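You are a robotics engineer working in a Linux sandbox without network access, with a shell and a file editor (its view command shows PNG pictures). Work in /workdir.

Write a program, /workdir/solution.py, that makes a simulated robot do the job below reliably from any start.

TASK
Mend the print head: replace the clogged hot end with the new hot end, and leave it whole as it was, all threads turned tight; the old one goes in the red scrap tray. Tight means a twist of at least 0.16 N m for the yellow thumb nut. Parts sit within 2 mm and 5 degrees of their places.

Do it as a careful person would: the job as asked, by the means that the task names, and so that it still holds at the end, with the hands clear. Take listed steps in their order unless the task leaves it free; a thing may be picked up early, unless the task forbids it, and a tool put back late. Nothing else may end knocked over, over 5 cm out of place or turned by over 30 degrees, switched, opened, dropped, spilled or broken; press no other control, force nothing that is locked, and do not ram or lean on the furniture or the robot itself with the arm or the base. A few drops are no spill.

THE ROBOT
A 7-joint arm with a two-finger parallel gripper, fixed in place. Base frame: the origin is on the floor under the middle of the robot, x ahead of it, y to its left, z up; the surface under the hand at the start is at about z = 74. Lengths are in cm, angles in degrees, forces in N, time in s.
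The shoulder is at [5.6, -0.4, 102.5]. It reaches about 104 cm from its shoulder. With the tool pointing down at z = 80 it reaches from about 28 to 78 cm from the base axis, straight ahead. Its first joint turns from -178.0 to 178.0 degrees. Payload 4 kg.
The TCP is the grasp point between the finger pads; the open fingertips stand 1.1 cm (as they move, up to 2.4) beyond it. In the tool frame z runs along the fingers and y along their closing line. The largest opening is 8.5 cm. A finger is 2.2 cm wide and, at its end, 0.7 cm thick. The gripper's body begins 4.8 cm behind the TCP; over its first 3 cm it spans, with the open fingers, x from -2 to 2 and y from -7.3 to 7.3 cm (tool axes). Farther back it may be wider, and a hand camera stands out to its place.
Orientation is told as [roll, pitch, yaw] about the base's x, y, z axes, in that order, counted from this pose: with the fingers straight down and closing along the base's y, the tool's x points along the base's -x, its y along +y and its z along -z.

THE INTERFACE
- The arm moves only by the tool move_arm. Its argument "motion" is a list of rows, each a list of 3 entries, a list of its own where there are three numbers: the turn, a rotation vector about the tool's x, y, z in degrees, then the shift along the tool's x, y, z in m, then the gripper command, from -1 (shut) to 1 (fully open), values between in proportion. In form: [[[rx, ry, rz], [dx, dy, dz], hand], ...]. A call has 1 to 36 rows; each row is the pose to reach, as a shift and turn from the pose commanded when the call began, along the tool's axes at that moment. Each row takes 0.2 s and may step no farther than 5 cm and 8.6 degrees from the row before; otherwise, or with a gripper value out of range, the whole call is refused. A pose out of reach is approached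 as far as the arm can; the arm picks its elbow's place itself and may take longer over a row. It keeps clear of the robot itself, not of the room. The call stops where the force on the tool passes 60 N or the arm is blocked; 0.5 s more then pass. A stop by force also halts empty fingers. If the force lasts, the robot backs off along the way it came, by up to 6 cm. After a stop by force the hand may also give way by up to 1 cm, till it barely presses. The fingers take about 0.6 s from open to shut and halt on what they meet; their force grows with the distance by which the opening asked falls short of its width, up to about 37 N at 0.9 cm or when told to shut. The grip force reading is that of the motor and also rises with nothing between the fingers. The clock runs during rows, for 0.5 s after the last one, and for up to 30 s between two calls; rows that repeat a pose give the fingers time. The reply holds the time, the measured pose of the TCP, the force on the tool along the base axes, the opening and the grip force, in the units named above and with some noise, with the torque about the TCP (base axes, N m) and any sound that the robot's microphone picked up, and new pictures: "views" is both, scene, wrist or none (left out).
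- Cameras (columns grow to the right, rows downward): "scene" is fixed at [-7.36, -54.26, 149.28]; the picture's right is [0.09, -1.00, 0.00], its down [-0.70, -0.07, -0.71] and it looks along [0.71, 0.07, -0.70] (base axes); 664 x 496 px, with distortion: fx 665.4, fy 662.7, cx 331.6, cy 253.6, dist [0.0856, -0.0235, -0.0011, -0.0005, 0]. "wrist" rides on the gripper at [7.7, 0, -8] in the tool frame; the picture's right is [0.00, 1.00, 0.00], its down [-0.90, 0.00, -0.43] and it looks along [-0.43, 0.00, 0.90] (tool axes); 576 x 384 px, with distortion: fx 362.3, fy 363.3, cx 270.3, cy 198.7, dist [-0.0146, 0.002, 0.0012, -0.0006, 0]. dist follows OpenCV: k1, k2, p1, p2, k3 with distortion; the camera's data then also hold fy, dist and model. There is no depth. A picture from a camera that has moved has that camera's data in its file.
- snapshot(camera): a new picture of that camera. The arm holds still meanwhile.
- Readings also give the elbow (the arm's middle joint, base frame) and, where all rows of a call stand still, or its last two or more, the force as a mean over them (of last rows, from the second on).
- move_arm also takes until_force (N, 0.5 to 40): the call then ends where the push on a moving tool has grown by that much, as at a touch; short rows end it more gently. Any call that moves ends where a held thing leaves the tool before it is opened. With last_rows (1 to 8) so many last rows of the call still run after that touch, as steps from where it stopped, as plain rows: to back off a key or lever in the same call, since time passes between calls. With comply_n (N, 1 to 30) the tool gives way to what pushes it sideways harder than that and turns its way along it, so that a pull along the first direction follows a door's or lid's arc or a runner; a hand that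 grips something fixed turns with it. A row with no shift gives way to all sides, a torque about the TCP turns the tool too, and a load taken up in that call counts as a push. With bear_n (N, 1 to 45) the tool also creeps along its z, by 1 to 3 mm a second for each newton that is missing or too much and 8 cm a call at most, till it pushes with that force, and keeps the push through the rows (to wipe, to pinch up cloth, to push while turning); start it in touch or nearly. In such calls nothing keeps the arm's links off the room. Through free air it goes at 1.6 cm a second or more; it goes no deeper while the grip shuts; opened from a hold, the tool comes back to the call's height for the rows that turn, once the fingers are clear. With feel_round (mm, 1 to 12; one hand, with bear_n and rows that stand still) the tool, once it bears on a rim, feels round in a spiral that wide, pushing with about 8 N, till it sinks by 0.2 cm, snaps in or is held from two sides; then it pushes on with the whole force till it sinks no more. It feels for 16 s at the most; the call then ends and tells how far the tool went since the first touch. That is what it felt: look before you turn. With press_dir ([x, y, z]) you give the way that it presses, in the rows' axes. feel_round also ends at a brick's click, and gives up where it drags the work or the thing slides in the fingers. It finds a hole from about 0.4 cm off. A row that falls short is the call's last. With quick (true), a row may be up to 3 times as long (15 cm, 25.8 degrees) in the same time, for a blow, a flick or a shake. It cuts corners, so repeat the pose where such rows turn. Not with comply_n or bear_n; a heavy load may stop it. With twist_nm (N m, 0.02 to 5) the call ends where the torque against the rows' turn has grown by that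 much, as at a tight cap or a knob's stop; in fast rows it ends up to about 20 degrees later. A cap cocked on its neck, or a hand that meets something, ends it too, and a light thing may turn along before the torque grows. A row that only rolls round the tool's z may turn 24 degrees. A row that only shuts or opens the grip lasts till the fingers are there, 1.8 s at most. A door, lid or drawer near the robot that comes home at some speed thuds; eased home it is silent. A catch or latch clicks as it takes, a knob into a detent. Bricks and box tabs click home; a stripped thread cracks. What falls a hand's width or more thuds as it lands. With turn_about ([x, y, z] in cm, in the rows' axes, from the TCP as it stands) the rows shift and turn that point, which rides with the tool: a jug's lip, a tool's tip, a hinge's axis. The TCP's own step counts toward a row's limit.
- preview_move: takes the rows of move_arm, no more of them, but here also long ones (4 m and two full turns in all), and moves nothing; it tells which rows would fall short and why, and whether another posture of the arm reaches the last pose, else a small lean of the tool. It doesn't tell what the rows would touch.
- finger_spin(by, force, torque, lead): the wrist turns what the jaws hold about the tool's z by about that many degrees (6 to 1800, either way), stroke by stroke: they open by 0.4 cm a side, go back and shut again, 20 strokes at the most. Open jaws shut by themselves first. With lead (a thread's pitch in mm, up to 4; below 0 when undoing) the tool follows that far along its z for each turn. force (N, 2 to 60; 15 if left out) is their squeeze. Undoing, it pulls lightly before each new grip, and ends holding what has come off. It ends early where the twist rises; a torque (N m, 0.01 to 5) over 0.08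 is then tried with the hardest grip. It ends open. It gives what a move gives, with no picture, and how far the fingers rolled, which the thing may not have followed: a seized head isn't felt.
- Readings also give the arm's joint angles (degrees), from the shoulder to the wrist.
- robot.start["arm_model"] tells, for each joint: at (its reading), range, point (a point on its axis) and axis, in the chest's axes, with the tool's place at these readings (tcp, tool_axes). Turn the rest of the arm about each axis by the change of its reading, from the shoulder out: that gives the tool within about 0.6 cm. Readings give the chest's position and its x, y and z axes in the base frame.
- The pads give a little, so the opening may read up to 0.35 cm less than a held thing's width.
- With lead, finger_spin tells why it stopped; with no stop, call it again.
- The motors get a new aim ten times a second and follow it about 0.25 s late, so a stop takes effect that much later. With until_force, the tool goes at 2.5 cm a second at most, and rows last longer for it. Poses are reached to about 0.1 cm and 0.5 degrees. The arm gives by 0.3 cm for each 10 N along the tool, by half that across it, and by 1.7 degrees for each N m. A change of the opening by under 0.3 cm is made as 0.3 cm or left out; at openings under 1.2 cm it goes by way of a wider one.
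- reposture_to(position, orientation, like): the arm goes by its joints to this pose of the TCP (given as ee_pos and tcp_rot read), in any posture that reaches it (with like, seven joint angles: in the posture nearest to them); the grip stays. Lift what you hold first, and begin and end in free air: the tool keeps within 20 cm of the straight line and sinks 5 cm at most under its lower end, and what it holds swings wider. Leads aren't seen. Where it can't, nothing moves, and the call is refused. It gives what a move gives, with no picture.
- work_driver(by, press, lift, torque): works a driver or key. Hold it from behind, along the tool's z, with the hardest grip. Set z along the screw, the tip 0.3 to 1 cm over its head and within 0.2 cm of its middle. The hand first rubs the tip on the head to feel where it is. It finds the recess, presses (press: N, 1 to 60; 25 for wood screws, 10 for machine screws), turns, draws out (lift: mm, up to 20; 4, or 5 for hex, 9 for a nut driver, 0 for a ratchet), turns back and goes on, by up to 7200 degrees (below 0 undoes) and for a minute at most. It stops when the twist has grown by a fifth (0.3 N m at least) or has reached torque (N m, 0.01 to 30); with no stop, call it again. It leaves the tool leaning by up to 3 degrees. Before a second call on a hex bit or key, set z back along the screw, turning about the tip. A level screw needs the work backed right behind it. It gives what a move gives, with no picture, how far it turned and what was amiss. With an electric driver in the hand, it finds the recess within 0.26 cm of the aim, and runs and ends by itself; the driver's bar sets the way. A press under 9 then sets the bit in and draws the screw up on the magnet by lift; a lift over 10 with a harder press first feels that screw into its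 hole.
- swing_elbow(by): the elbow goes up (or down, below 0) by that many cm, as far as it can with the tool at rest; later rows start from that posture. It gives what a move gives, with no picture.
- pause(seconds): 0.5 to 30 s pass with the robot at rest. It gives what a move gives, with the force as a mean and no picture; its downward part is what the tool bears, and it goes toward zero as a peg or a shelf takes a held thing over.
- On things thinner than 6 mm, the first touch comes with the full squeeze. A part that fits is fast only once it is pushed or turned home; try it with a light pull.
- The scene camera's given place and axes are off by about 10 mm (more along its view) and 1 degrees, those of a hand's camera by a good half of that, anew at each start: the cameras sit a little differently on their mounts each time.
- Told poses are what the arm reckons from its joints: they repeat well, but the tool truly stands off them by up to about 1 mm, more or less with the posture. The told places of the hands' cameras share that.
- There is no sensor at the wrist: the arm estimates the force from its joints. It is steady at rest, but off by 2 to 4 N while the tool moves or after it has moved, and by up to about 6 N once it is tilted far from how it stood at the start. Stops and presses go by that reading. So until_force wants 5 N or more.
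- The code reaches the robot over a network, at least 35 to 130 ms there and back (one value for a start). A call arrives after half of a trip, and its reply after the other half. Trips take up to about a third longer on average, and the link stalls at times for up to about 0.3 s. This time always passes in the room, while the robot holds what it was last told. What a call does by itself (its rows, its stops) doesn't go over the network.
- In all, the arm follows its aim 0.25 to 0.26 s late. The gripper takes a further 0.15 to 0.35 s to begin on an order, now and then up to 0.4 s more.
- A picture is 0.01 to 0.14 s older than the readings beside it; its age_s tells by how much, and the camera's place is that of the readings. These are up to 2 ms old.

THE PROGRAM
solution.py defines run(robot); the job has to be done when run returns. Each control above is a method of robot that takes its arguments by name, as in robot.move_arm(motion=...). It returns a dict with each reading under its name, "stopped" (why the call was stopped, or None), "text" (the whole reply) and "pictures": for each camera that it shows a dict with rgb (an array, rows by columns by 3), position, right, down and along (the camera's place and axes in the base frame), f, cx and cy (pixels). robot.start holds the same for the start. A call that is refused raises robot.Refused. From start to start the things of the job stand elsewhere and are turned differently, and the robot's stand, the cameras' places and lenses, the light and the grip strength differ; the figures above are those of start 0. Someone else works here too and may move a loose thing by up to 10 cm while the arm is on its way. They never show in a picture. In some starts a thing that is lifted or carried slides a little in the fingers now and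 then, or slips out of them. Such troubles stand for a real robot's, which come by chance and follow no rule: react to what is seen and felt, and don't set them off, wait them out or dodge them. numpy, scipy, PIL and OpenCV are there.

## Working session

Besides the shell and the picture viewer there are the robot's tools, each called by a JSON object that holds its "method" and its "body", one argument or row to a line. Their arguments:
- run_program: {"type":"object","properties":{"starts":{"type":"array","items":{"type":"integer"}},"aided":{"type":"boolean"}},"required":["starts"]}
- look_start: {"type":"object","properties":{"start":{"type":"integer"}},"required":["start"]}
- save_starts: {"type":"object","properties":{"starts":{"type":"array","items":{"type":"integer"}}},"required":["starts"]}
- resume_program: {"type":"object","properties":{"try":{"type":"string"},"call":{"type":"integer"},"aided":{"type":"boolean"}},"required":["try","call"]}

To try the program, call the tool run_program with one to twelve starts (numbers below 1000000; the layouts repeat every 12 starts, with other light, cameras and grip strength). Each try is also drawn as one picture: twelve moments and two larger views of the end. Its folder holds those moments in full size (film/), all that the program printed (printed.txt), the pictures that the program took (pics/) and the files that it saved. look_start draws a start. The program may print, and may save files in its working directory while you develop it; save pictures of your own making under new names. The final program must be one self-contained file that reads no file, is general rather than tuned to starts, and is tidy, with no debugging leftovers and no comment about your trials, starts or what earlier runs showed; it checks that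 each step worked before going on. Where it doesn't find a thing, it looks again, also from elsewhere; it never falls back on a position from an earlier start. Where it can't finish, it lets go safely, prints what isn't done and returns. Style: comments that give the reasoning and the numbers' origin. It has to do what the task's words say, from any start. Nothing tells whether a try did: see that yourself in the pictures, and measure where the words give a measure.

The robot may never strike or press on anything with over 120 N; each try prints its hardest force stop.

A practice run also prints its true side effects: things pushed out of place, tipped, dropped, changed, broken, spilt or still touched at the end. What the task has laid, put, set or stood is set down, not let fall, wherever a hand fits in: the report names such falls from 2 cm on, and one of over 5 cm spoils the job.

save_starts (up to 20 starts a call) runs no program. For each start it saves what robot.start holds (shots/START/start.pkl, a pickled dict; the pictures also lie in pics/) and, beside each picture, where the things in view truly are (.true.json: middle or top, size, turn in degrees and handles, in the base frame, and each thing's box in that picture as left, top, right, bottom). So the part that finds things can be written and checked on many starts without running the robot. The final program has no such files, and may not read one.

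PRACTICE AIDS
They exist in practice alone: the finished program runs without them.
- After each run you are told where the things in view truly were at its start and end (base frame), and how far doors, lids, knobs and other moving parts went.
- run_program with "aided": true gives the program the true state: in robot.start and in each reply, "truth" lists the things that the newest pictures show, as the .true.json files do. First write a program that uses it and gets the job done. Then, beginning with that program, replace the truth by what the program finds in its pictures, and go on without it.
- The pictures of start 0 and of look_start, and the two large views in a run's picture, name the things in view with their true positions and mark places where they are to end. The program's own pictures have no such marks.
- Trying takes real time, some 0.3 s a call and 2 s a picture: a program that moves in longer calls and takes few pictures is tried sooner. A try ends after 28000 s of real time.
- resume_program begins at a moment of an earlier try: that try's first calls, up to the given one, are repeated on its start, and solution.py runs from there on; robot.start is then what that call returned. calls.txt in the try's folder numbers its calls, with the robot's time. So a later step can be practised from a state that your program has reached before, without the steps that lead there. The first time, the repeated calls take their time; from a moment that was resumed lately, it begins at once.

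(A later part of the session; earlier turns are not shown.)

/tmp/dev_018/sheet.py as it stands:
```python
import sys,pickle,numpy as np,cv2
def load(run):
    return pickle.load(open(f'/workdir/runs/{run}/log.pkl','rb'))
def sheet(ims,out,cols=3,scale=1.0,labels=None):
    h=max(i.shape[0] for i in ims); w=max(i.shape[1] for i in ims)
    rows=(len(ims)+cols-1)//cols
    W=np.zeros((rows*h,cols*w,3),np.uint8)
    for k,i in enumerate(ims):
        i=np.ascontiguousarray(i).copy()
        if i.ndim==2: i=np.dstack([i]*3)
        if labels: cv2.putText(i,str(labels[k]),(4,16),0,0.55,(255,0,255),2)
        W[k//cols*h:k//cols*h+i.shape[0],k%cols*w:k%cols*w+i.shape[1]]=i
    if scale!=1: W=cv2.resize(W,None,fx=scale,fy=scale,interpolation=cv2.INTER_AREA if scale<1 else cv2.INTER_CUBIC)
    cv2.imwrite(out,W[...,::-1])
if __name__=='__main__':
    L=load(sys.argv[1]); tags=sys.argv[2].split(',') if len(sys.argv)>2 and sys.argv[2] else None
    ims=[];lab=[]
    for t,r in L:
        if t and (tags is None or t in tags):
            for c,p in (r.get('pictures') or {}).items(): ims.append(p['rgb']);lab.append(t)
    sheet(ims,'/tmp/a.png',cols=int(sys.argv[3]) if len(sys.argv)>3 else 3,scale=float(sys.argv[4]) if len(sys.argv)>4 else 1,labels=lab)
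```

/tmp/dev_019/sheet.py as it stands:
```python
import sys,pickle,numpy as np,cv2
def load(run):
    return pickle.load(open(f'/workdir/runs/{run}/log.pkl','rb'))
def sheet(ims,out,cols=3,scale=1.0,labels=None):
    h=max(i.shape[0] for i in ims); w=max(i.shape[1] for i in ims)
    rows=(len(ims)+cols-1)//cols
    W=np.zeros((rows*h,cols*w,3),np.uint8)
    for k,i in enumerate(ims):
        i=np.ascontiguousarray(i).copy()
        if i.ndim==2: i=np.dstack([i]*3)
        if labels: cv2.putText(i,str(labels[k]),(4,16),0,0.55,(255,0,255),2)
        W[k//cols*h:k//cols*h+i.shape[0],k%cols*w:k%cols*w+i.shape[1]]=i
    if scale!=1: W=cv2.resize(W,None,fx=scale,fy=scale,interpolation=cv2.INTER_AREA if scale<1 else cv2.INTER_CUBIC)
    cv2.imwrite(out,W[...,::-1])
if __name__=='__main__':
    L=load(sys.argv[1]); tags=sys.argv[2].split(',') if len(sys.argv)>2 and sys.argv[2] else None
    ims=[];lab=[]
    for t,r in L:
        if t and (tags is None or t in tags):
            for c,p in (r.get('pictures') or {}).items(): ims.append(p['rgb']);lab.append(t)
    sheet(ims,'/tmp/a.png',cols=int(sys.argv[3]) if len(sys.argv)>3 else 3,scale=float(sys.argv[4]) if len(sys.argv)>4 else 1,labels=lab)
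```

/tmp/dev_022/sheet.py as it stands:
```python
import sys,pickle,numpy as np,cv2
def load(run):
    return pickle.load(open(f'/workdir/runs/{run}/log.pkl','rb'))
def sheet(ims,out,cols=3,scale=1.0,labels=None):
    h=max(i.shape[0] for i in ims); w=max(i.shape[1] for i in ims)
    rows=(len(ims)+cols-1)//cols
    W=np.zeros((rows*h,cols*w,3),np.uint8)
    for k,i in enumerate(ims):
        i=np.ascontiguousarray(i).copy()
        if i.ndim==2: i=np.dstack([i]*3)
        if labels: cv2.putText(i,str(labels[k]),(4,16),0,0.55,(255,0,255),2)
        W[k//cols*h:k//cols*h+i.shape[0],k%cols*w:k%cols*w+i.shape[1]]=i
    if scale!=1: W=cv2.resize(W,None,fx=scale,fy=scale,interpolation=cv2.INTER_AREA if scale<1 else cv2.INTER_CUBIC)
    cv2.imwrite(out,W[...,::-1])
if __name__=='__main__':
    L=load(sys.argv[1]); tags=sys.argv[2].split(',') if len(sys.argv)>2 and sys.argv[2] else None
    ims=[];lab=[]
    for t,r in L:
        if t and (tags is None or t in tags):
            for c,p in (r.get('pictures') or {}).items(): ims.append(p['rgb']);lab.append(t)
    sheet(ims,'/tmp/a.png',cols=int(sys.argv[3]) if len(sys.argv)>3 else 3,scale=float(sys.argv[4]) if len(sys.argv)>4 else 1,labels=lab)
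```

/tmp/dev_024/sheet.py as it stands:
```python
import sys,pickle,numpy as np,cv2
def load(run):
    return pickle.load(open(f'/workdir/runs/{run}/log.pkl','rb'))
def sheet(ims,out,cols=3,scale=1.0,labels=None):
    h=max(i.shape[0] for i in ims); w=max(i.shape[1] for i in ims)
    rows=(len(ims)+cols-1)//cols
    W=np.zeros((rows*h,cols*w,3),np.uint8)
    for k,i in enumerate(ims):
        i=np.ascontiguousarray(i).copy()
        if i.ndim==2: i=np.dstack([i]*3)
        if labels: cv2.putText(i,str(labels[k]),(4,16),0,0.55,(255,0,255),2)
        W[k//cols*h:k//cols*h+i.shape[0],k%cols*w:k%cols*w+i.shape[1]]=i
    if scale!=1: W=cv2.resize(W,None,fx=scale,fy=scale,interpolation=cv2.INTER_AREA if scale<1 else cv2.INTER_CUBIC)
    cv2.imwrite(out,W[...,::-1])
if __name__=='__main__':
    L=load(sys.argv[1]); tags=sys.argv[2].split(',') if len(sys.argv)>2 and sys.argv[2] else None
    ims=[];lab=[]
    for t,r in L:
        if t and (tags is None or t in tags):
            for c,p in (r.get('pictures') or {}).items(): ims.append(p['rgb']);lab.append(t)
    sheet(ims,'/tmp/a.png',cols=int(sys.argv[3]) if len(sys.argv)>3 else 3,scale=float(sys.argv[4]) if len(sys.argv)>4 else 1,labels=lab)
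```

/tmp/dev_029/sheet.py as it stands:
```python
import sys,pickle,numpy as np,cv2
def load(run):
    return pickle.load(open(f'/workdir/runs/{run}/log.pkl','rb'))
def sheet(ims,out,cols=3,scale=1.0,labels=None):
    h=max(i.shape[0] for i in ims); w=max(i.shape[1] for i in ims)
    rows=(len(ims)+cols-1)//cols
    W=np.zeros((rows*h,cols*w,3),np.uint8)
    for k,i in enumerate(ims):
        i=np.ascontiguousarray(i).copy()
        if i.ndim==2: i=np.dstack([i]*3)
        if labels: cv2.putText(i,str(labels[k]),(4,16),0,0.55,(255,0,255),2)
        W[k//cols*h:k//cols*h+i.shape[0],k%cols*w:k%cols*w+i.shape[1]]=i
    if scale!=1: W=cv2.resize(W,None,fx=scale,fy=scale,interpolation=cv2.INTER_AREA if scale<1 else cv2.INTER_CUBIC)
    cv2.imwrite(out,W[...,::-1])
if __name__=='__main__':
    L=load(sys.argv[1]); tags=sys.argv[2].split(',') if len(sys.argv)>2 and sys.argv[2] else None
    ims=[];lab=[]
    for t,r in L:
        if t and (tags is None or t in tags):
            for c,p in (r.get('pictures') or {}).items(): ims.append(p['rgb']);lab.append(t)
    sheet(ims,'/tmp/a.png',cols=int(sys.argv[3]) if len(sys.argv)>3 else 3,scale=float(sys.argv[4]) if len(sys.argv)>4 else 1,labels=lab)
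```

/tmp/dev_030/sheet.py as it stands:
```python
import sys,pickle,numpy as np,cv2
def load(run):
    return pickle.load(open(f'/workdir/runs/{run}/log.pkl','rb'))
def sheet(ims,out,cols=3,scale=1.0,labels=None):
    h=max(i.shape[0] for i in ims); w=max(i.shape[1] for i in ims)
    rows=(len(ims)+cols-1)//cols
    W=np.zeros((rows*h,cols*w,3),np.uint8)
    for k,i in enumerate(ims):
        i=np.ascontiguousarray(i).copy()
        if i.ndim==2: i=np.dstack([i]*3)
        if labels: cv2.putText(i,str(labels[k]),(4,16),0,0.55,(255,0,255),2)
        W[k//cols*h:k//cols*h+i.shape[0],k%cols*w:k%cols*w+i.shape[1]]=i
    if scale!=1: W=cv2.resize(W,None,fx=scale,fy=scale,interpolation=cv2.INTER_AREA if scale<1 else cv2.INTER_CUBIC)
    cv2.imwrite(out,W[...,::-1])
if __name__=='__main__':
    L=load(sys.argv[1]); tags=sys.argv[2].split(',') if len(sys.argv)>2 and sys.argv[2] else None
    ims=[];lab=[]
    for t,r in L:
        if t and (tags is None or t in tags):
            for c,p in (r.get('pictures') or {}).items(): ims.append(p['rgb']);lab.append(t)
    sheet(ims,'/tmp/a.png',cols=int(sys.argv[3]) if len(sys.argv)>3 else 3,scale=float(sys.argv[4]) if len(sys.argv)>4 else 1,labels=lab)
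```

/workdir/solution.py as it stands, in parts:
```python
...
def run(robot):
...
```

View /tmp/a.png

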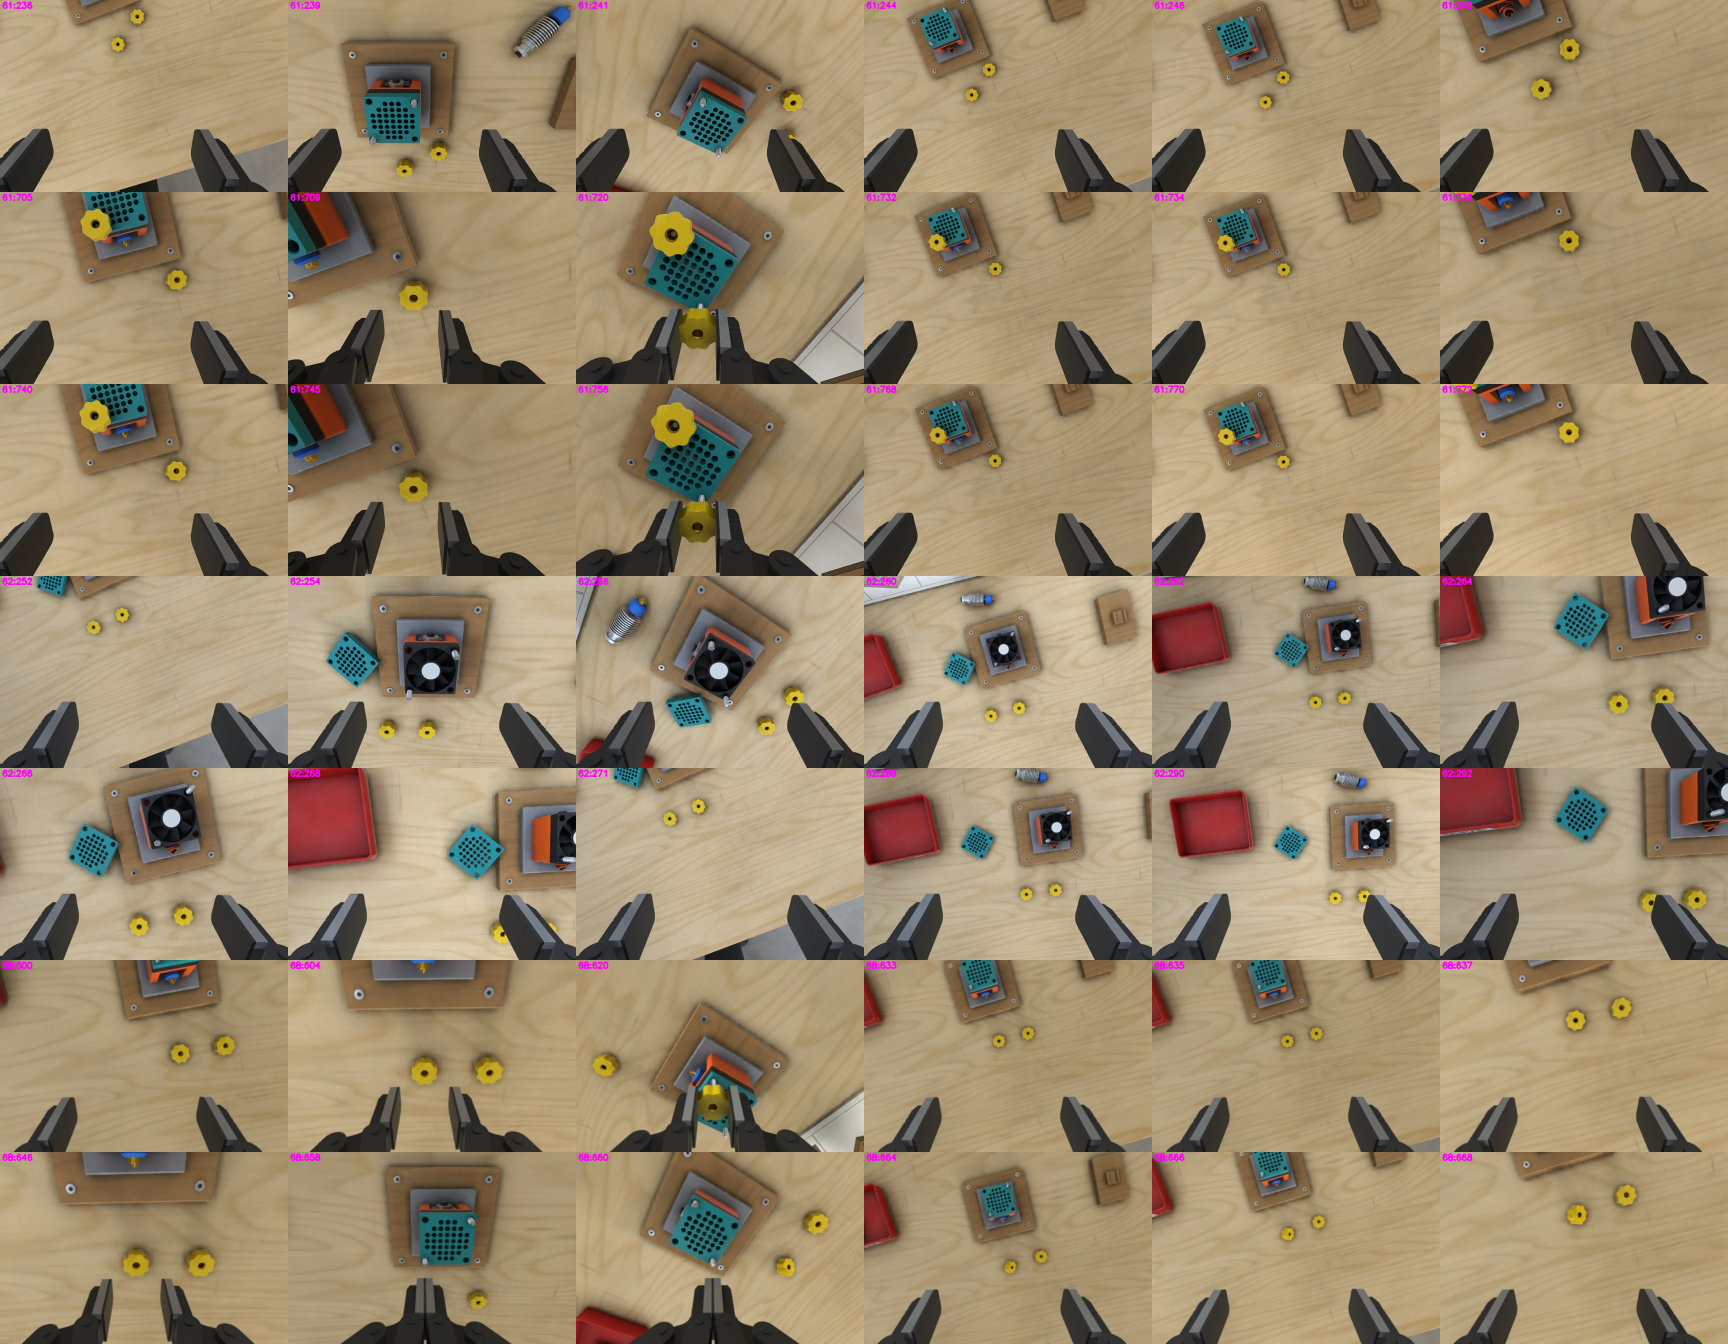

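View /tmp/b.png

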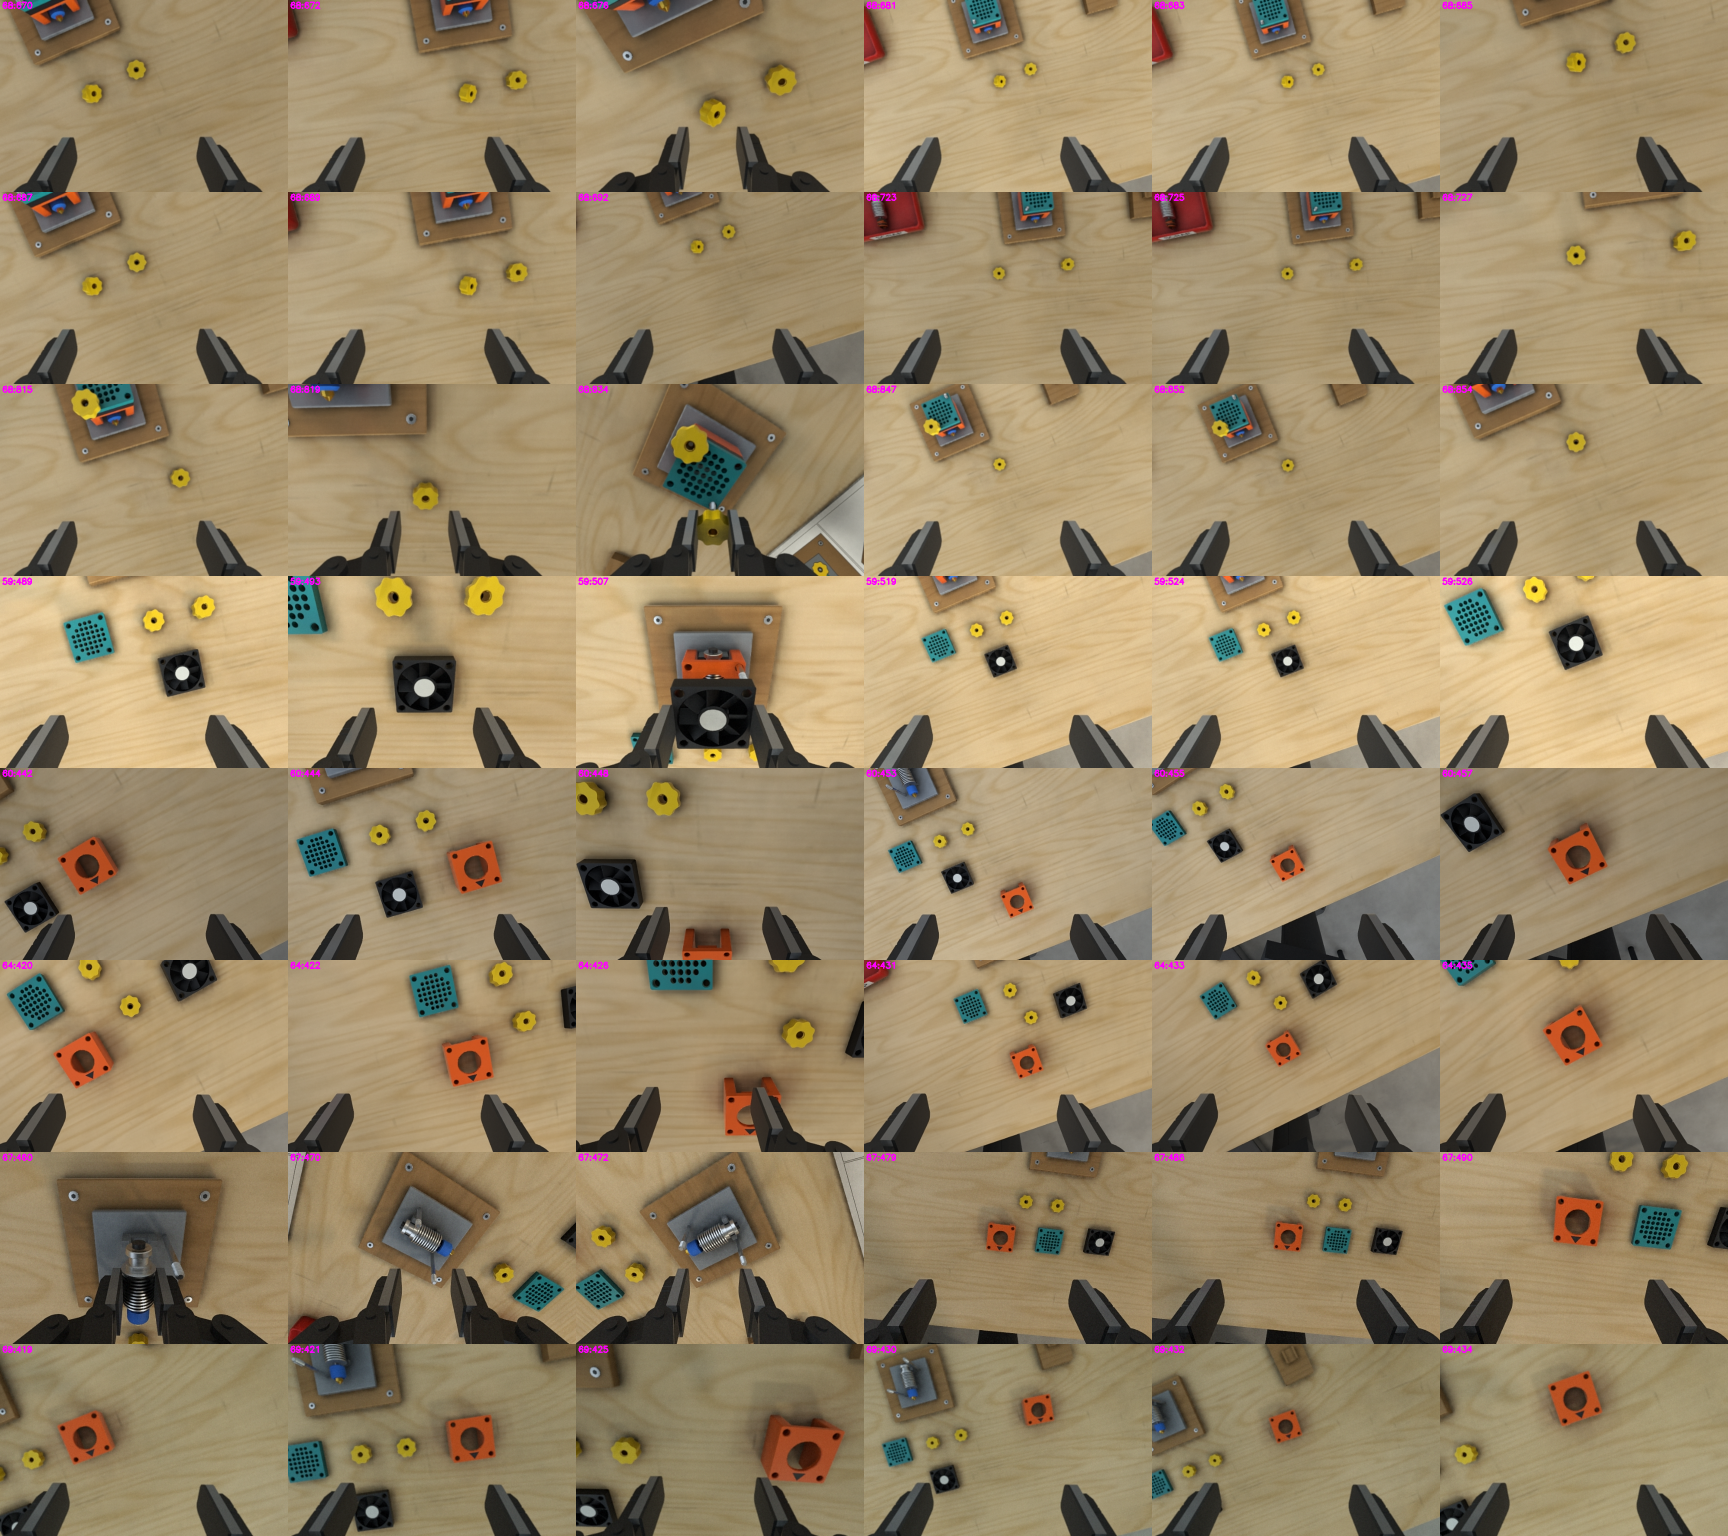

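```bash
cd /workdir; python3 - <<'E'
import sys,glob,cv2
sys.path.insert(0,'dev')
from sheet import sheet
def around(run,n,offs):
    fs=sorted(glob.glob(f'runs/{run}/pics/*_wrist.png'),key=lambda f:int(f.split('/')[-1].split('_')[0]))
    i=[int(f.split('/')[-1].split('_')[0]) for f in fs].index(n)
    return [(fs[i+o],run[-2:]+':'+fs[i+o].split('/')[-1][:3]) for o in offs]
O=(-4,-3,-2,0)
items=[(47,490),(47,580),(50,351),(50,609),(50,645),(51,278),(51,490),(51,741),(53,458),(53,479),(53,499),(54,519),(54,555),(54,586),(54,704),(54,732),(54,863)]
sel=sum((around(f'030_start{r}',n,O) for r,n in items),[])
sheet([cv2.imread(f)[...,::-1] for f,_ in sel],'/tmp/a.png',cols=8,scale=0.4,labels=[l for _,l in sel])
E
cmp solution.py runs/034_start69/solution.py && cmp solution.py runs/030_start57/solution.py && echo "final file = tested file"; sed -n 1,25p solution.py
```

```text
final file = tested file
"""Replaces the print head's clogged hot end, in the order that the instruction card shows.

1. Find the head, and use it as a target to calibrate the hand's camera: the parts have
   0.06 cm of play, and the camera's told place is ten times as far off.
2. Unscrew both thumb nuts, lift off grille, fan and shroud, and lay each on bare bench.
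3. Lay the clogged hot end in the scrap tray and the new one in the saddles.
4. Put shroud, fan and grille back as they were, and turn both nuts tight.

Every loose part is sought anew just before it is taken, since it may have been moved, and
looked at in the fingers before it is put in, since it may have slid. It counts as put in
once it is both felt at the height of its seat and seen there. A part that slips is sought,
laid face up if need be, and taken again.
"""

import copy
import itertools
from collections import namedtuple
from contextlib import contextmanager, suppress
from functools import partial

import cv2
import numpy as np
from scipy.ndimage import gaussian_filter1d
from scipy.optimize import least_squares
from scipy.spatial.distance import cdist
```

View /tmp/a.png

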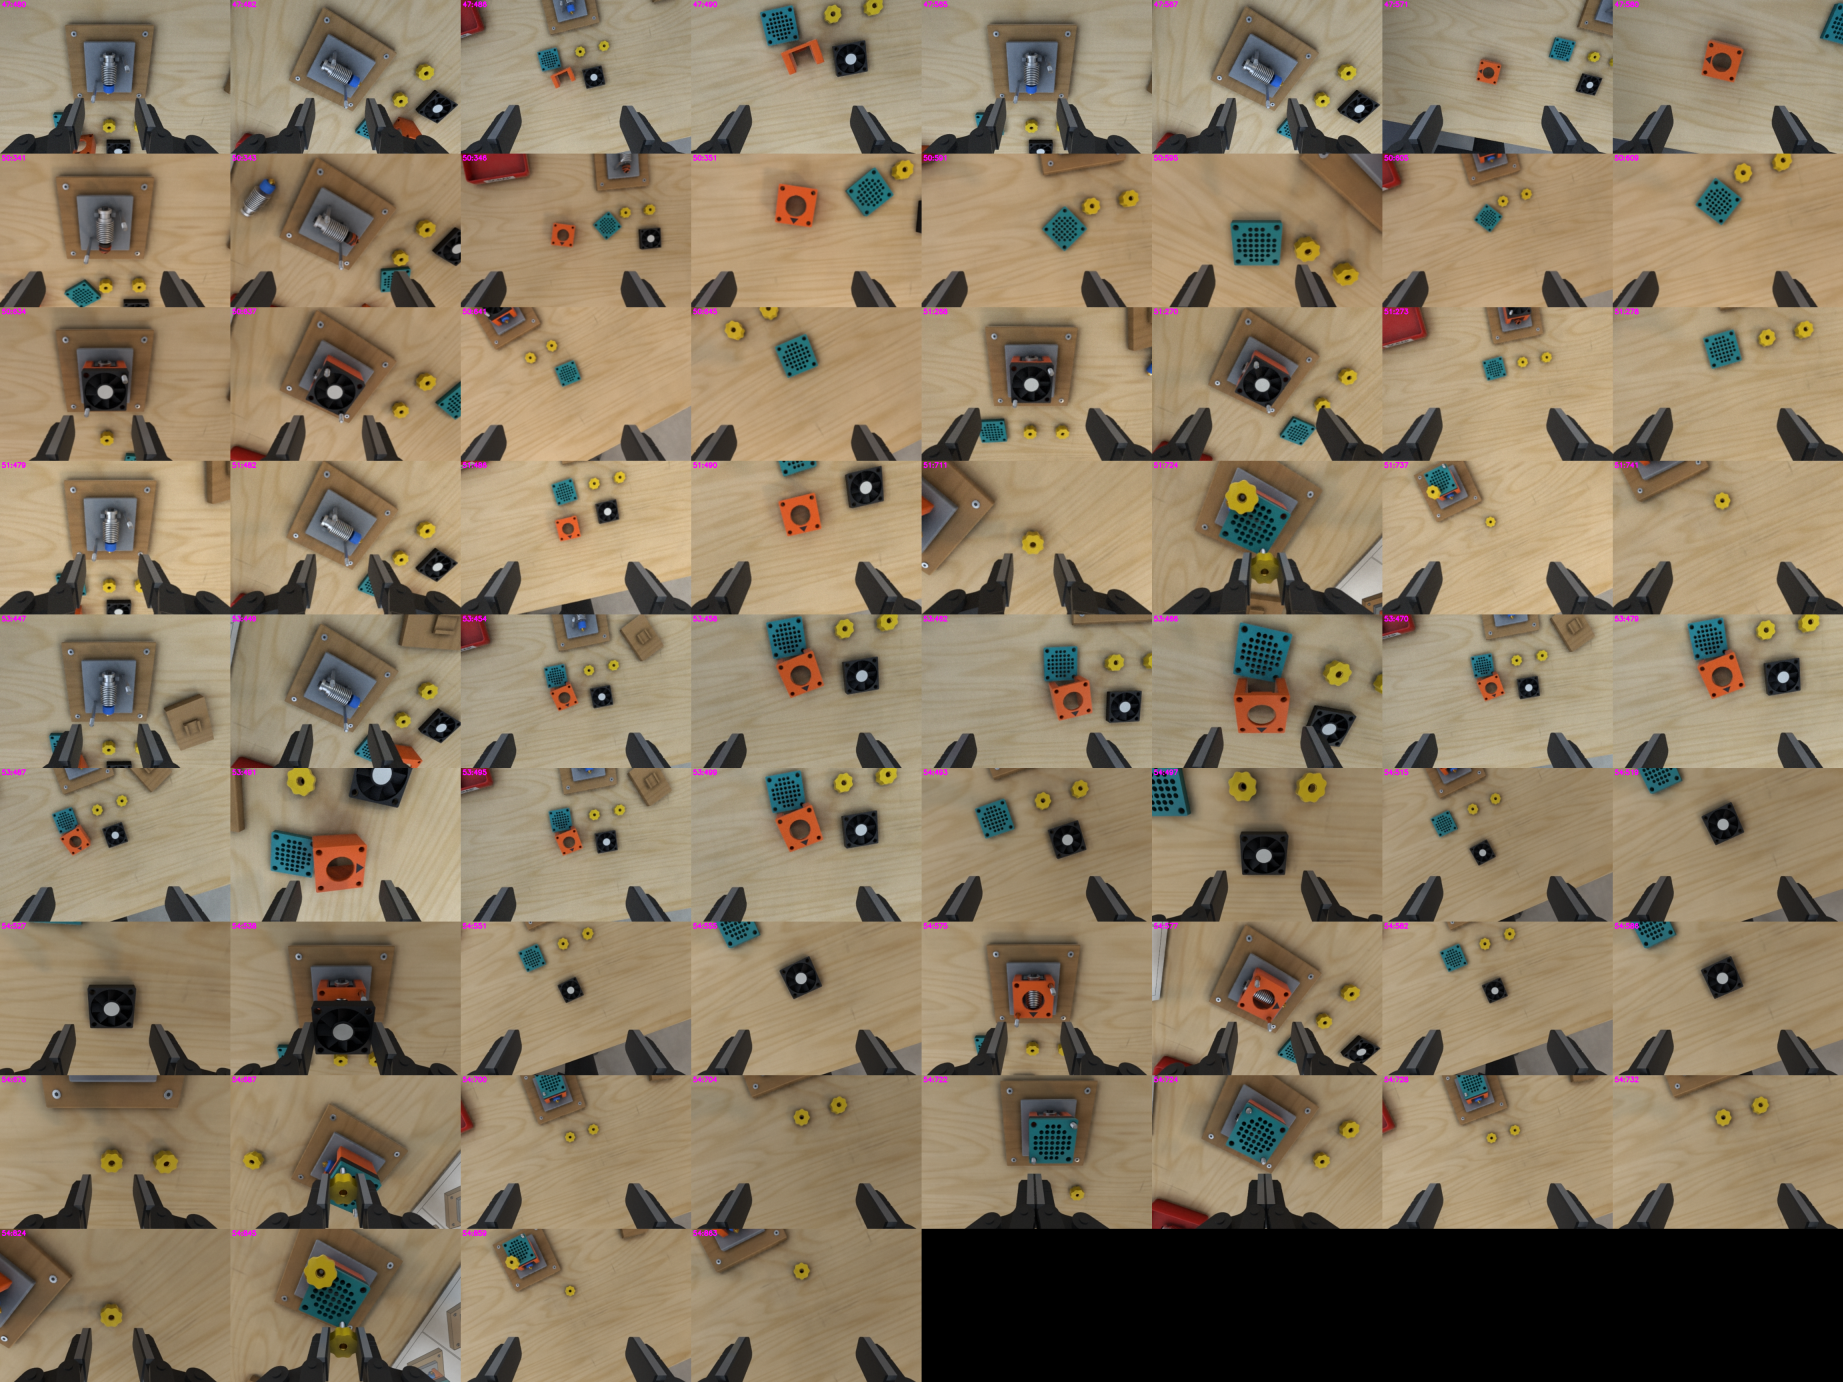

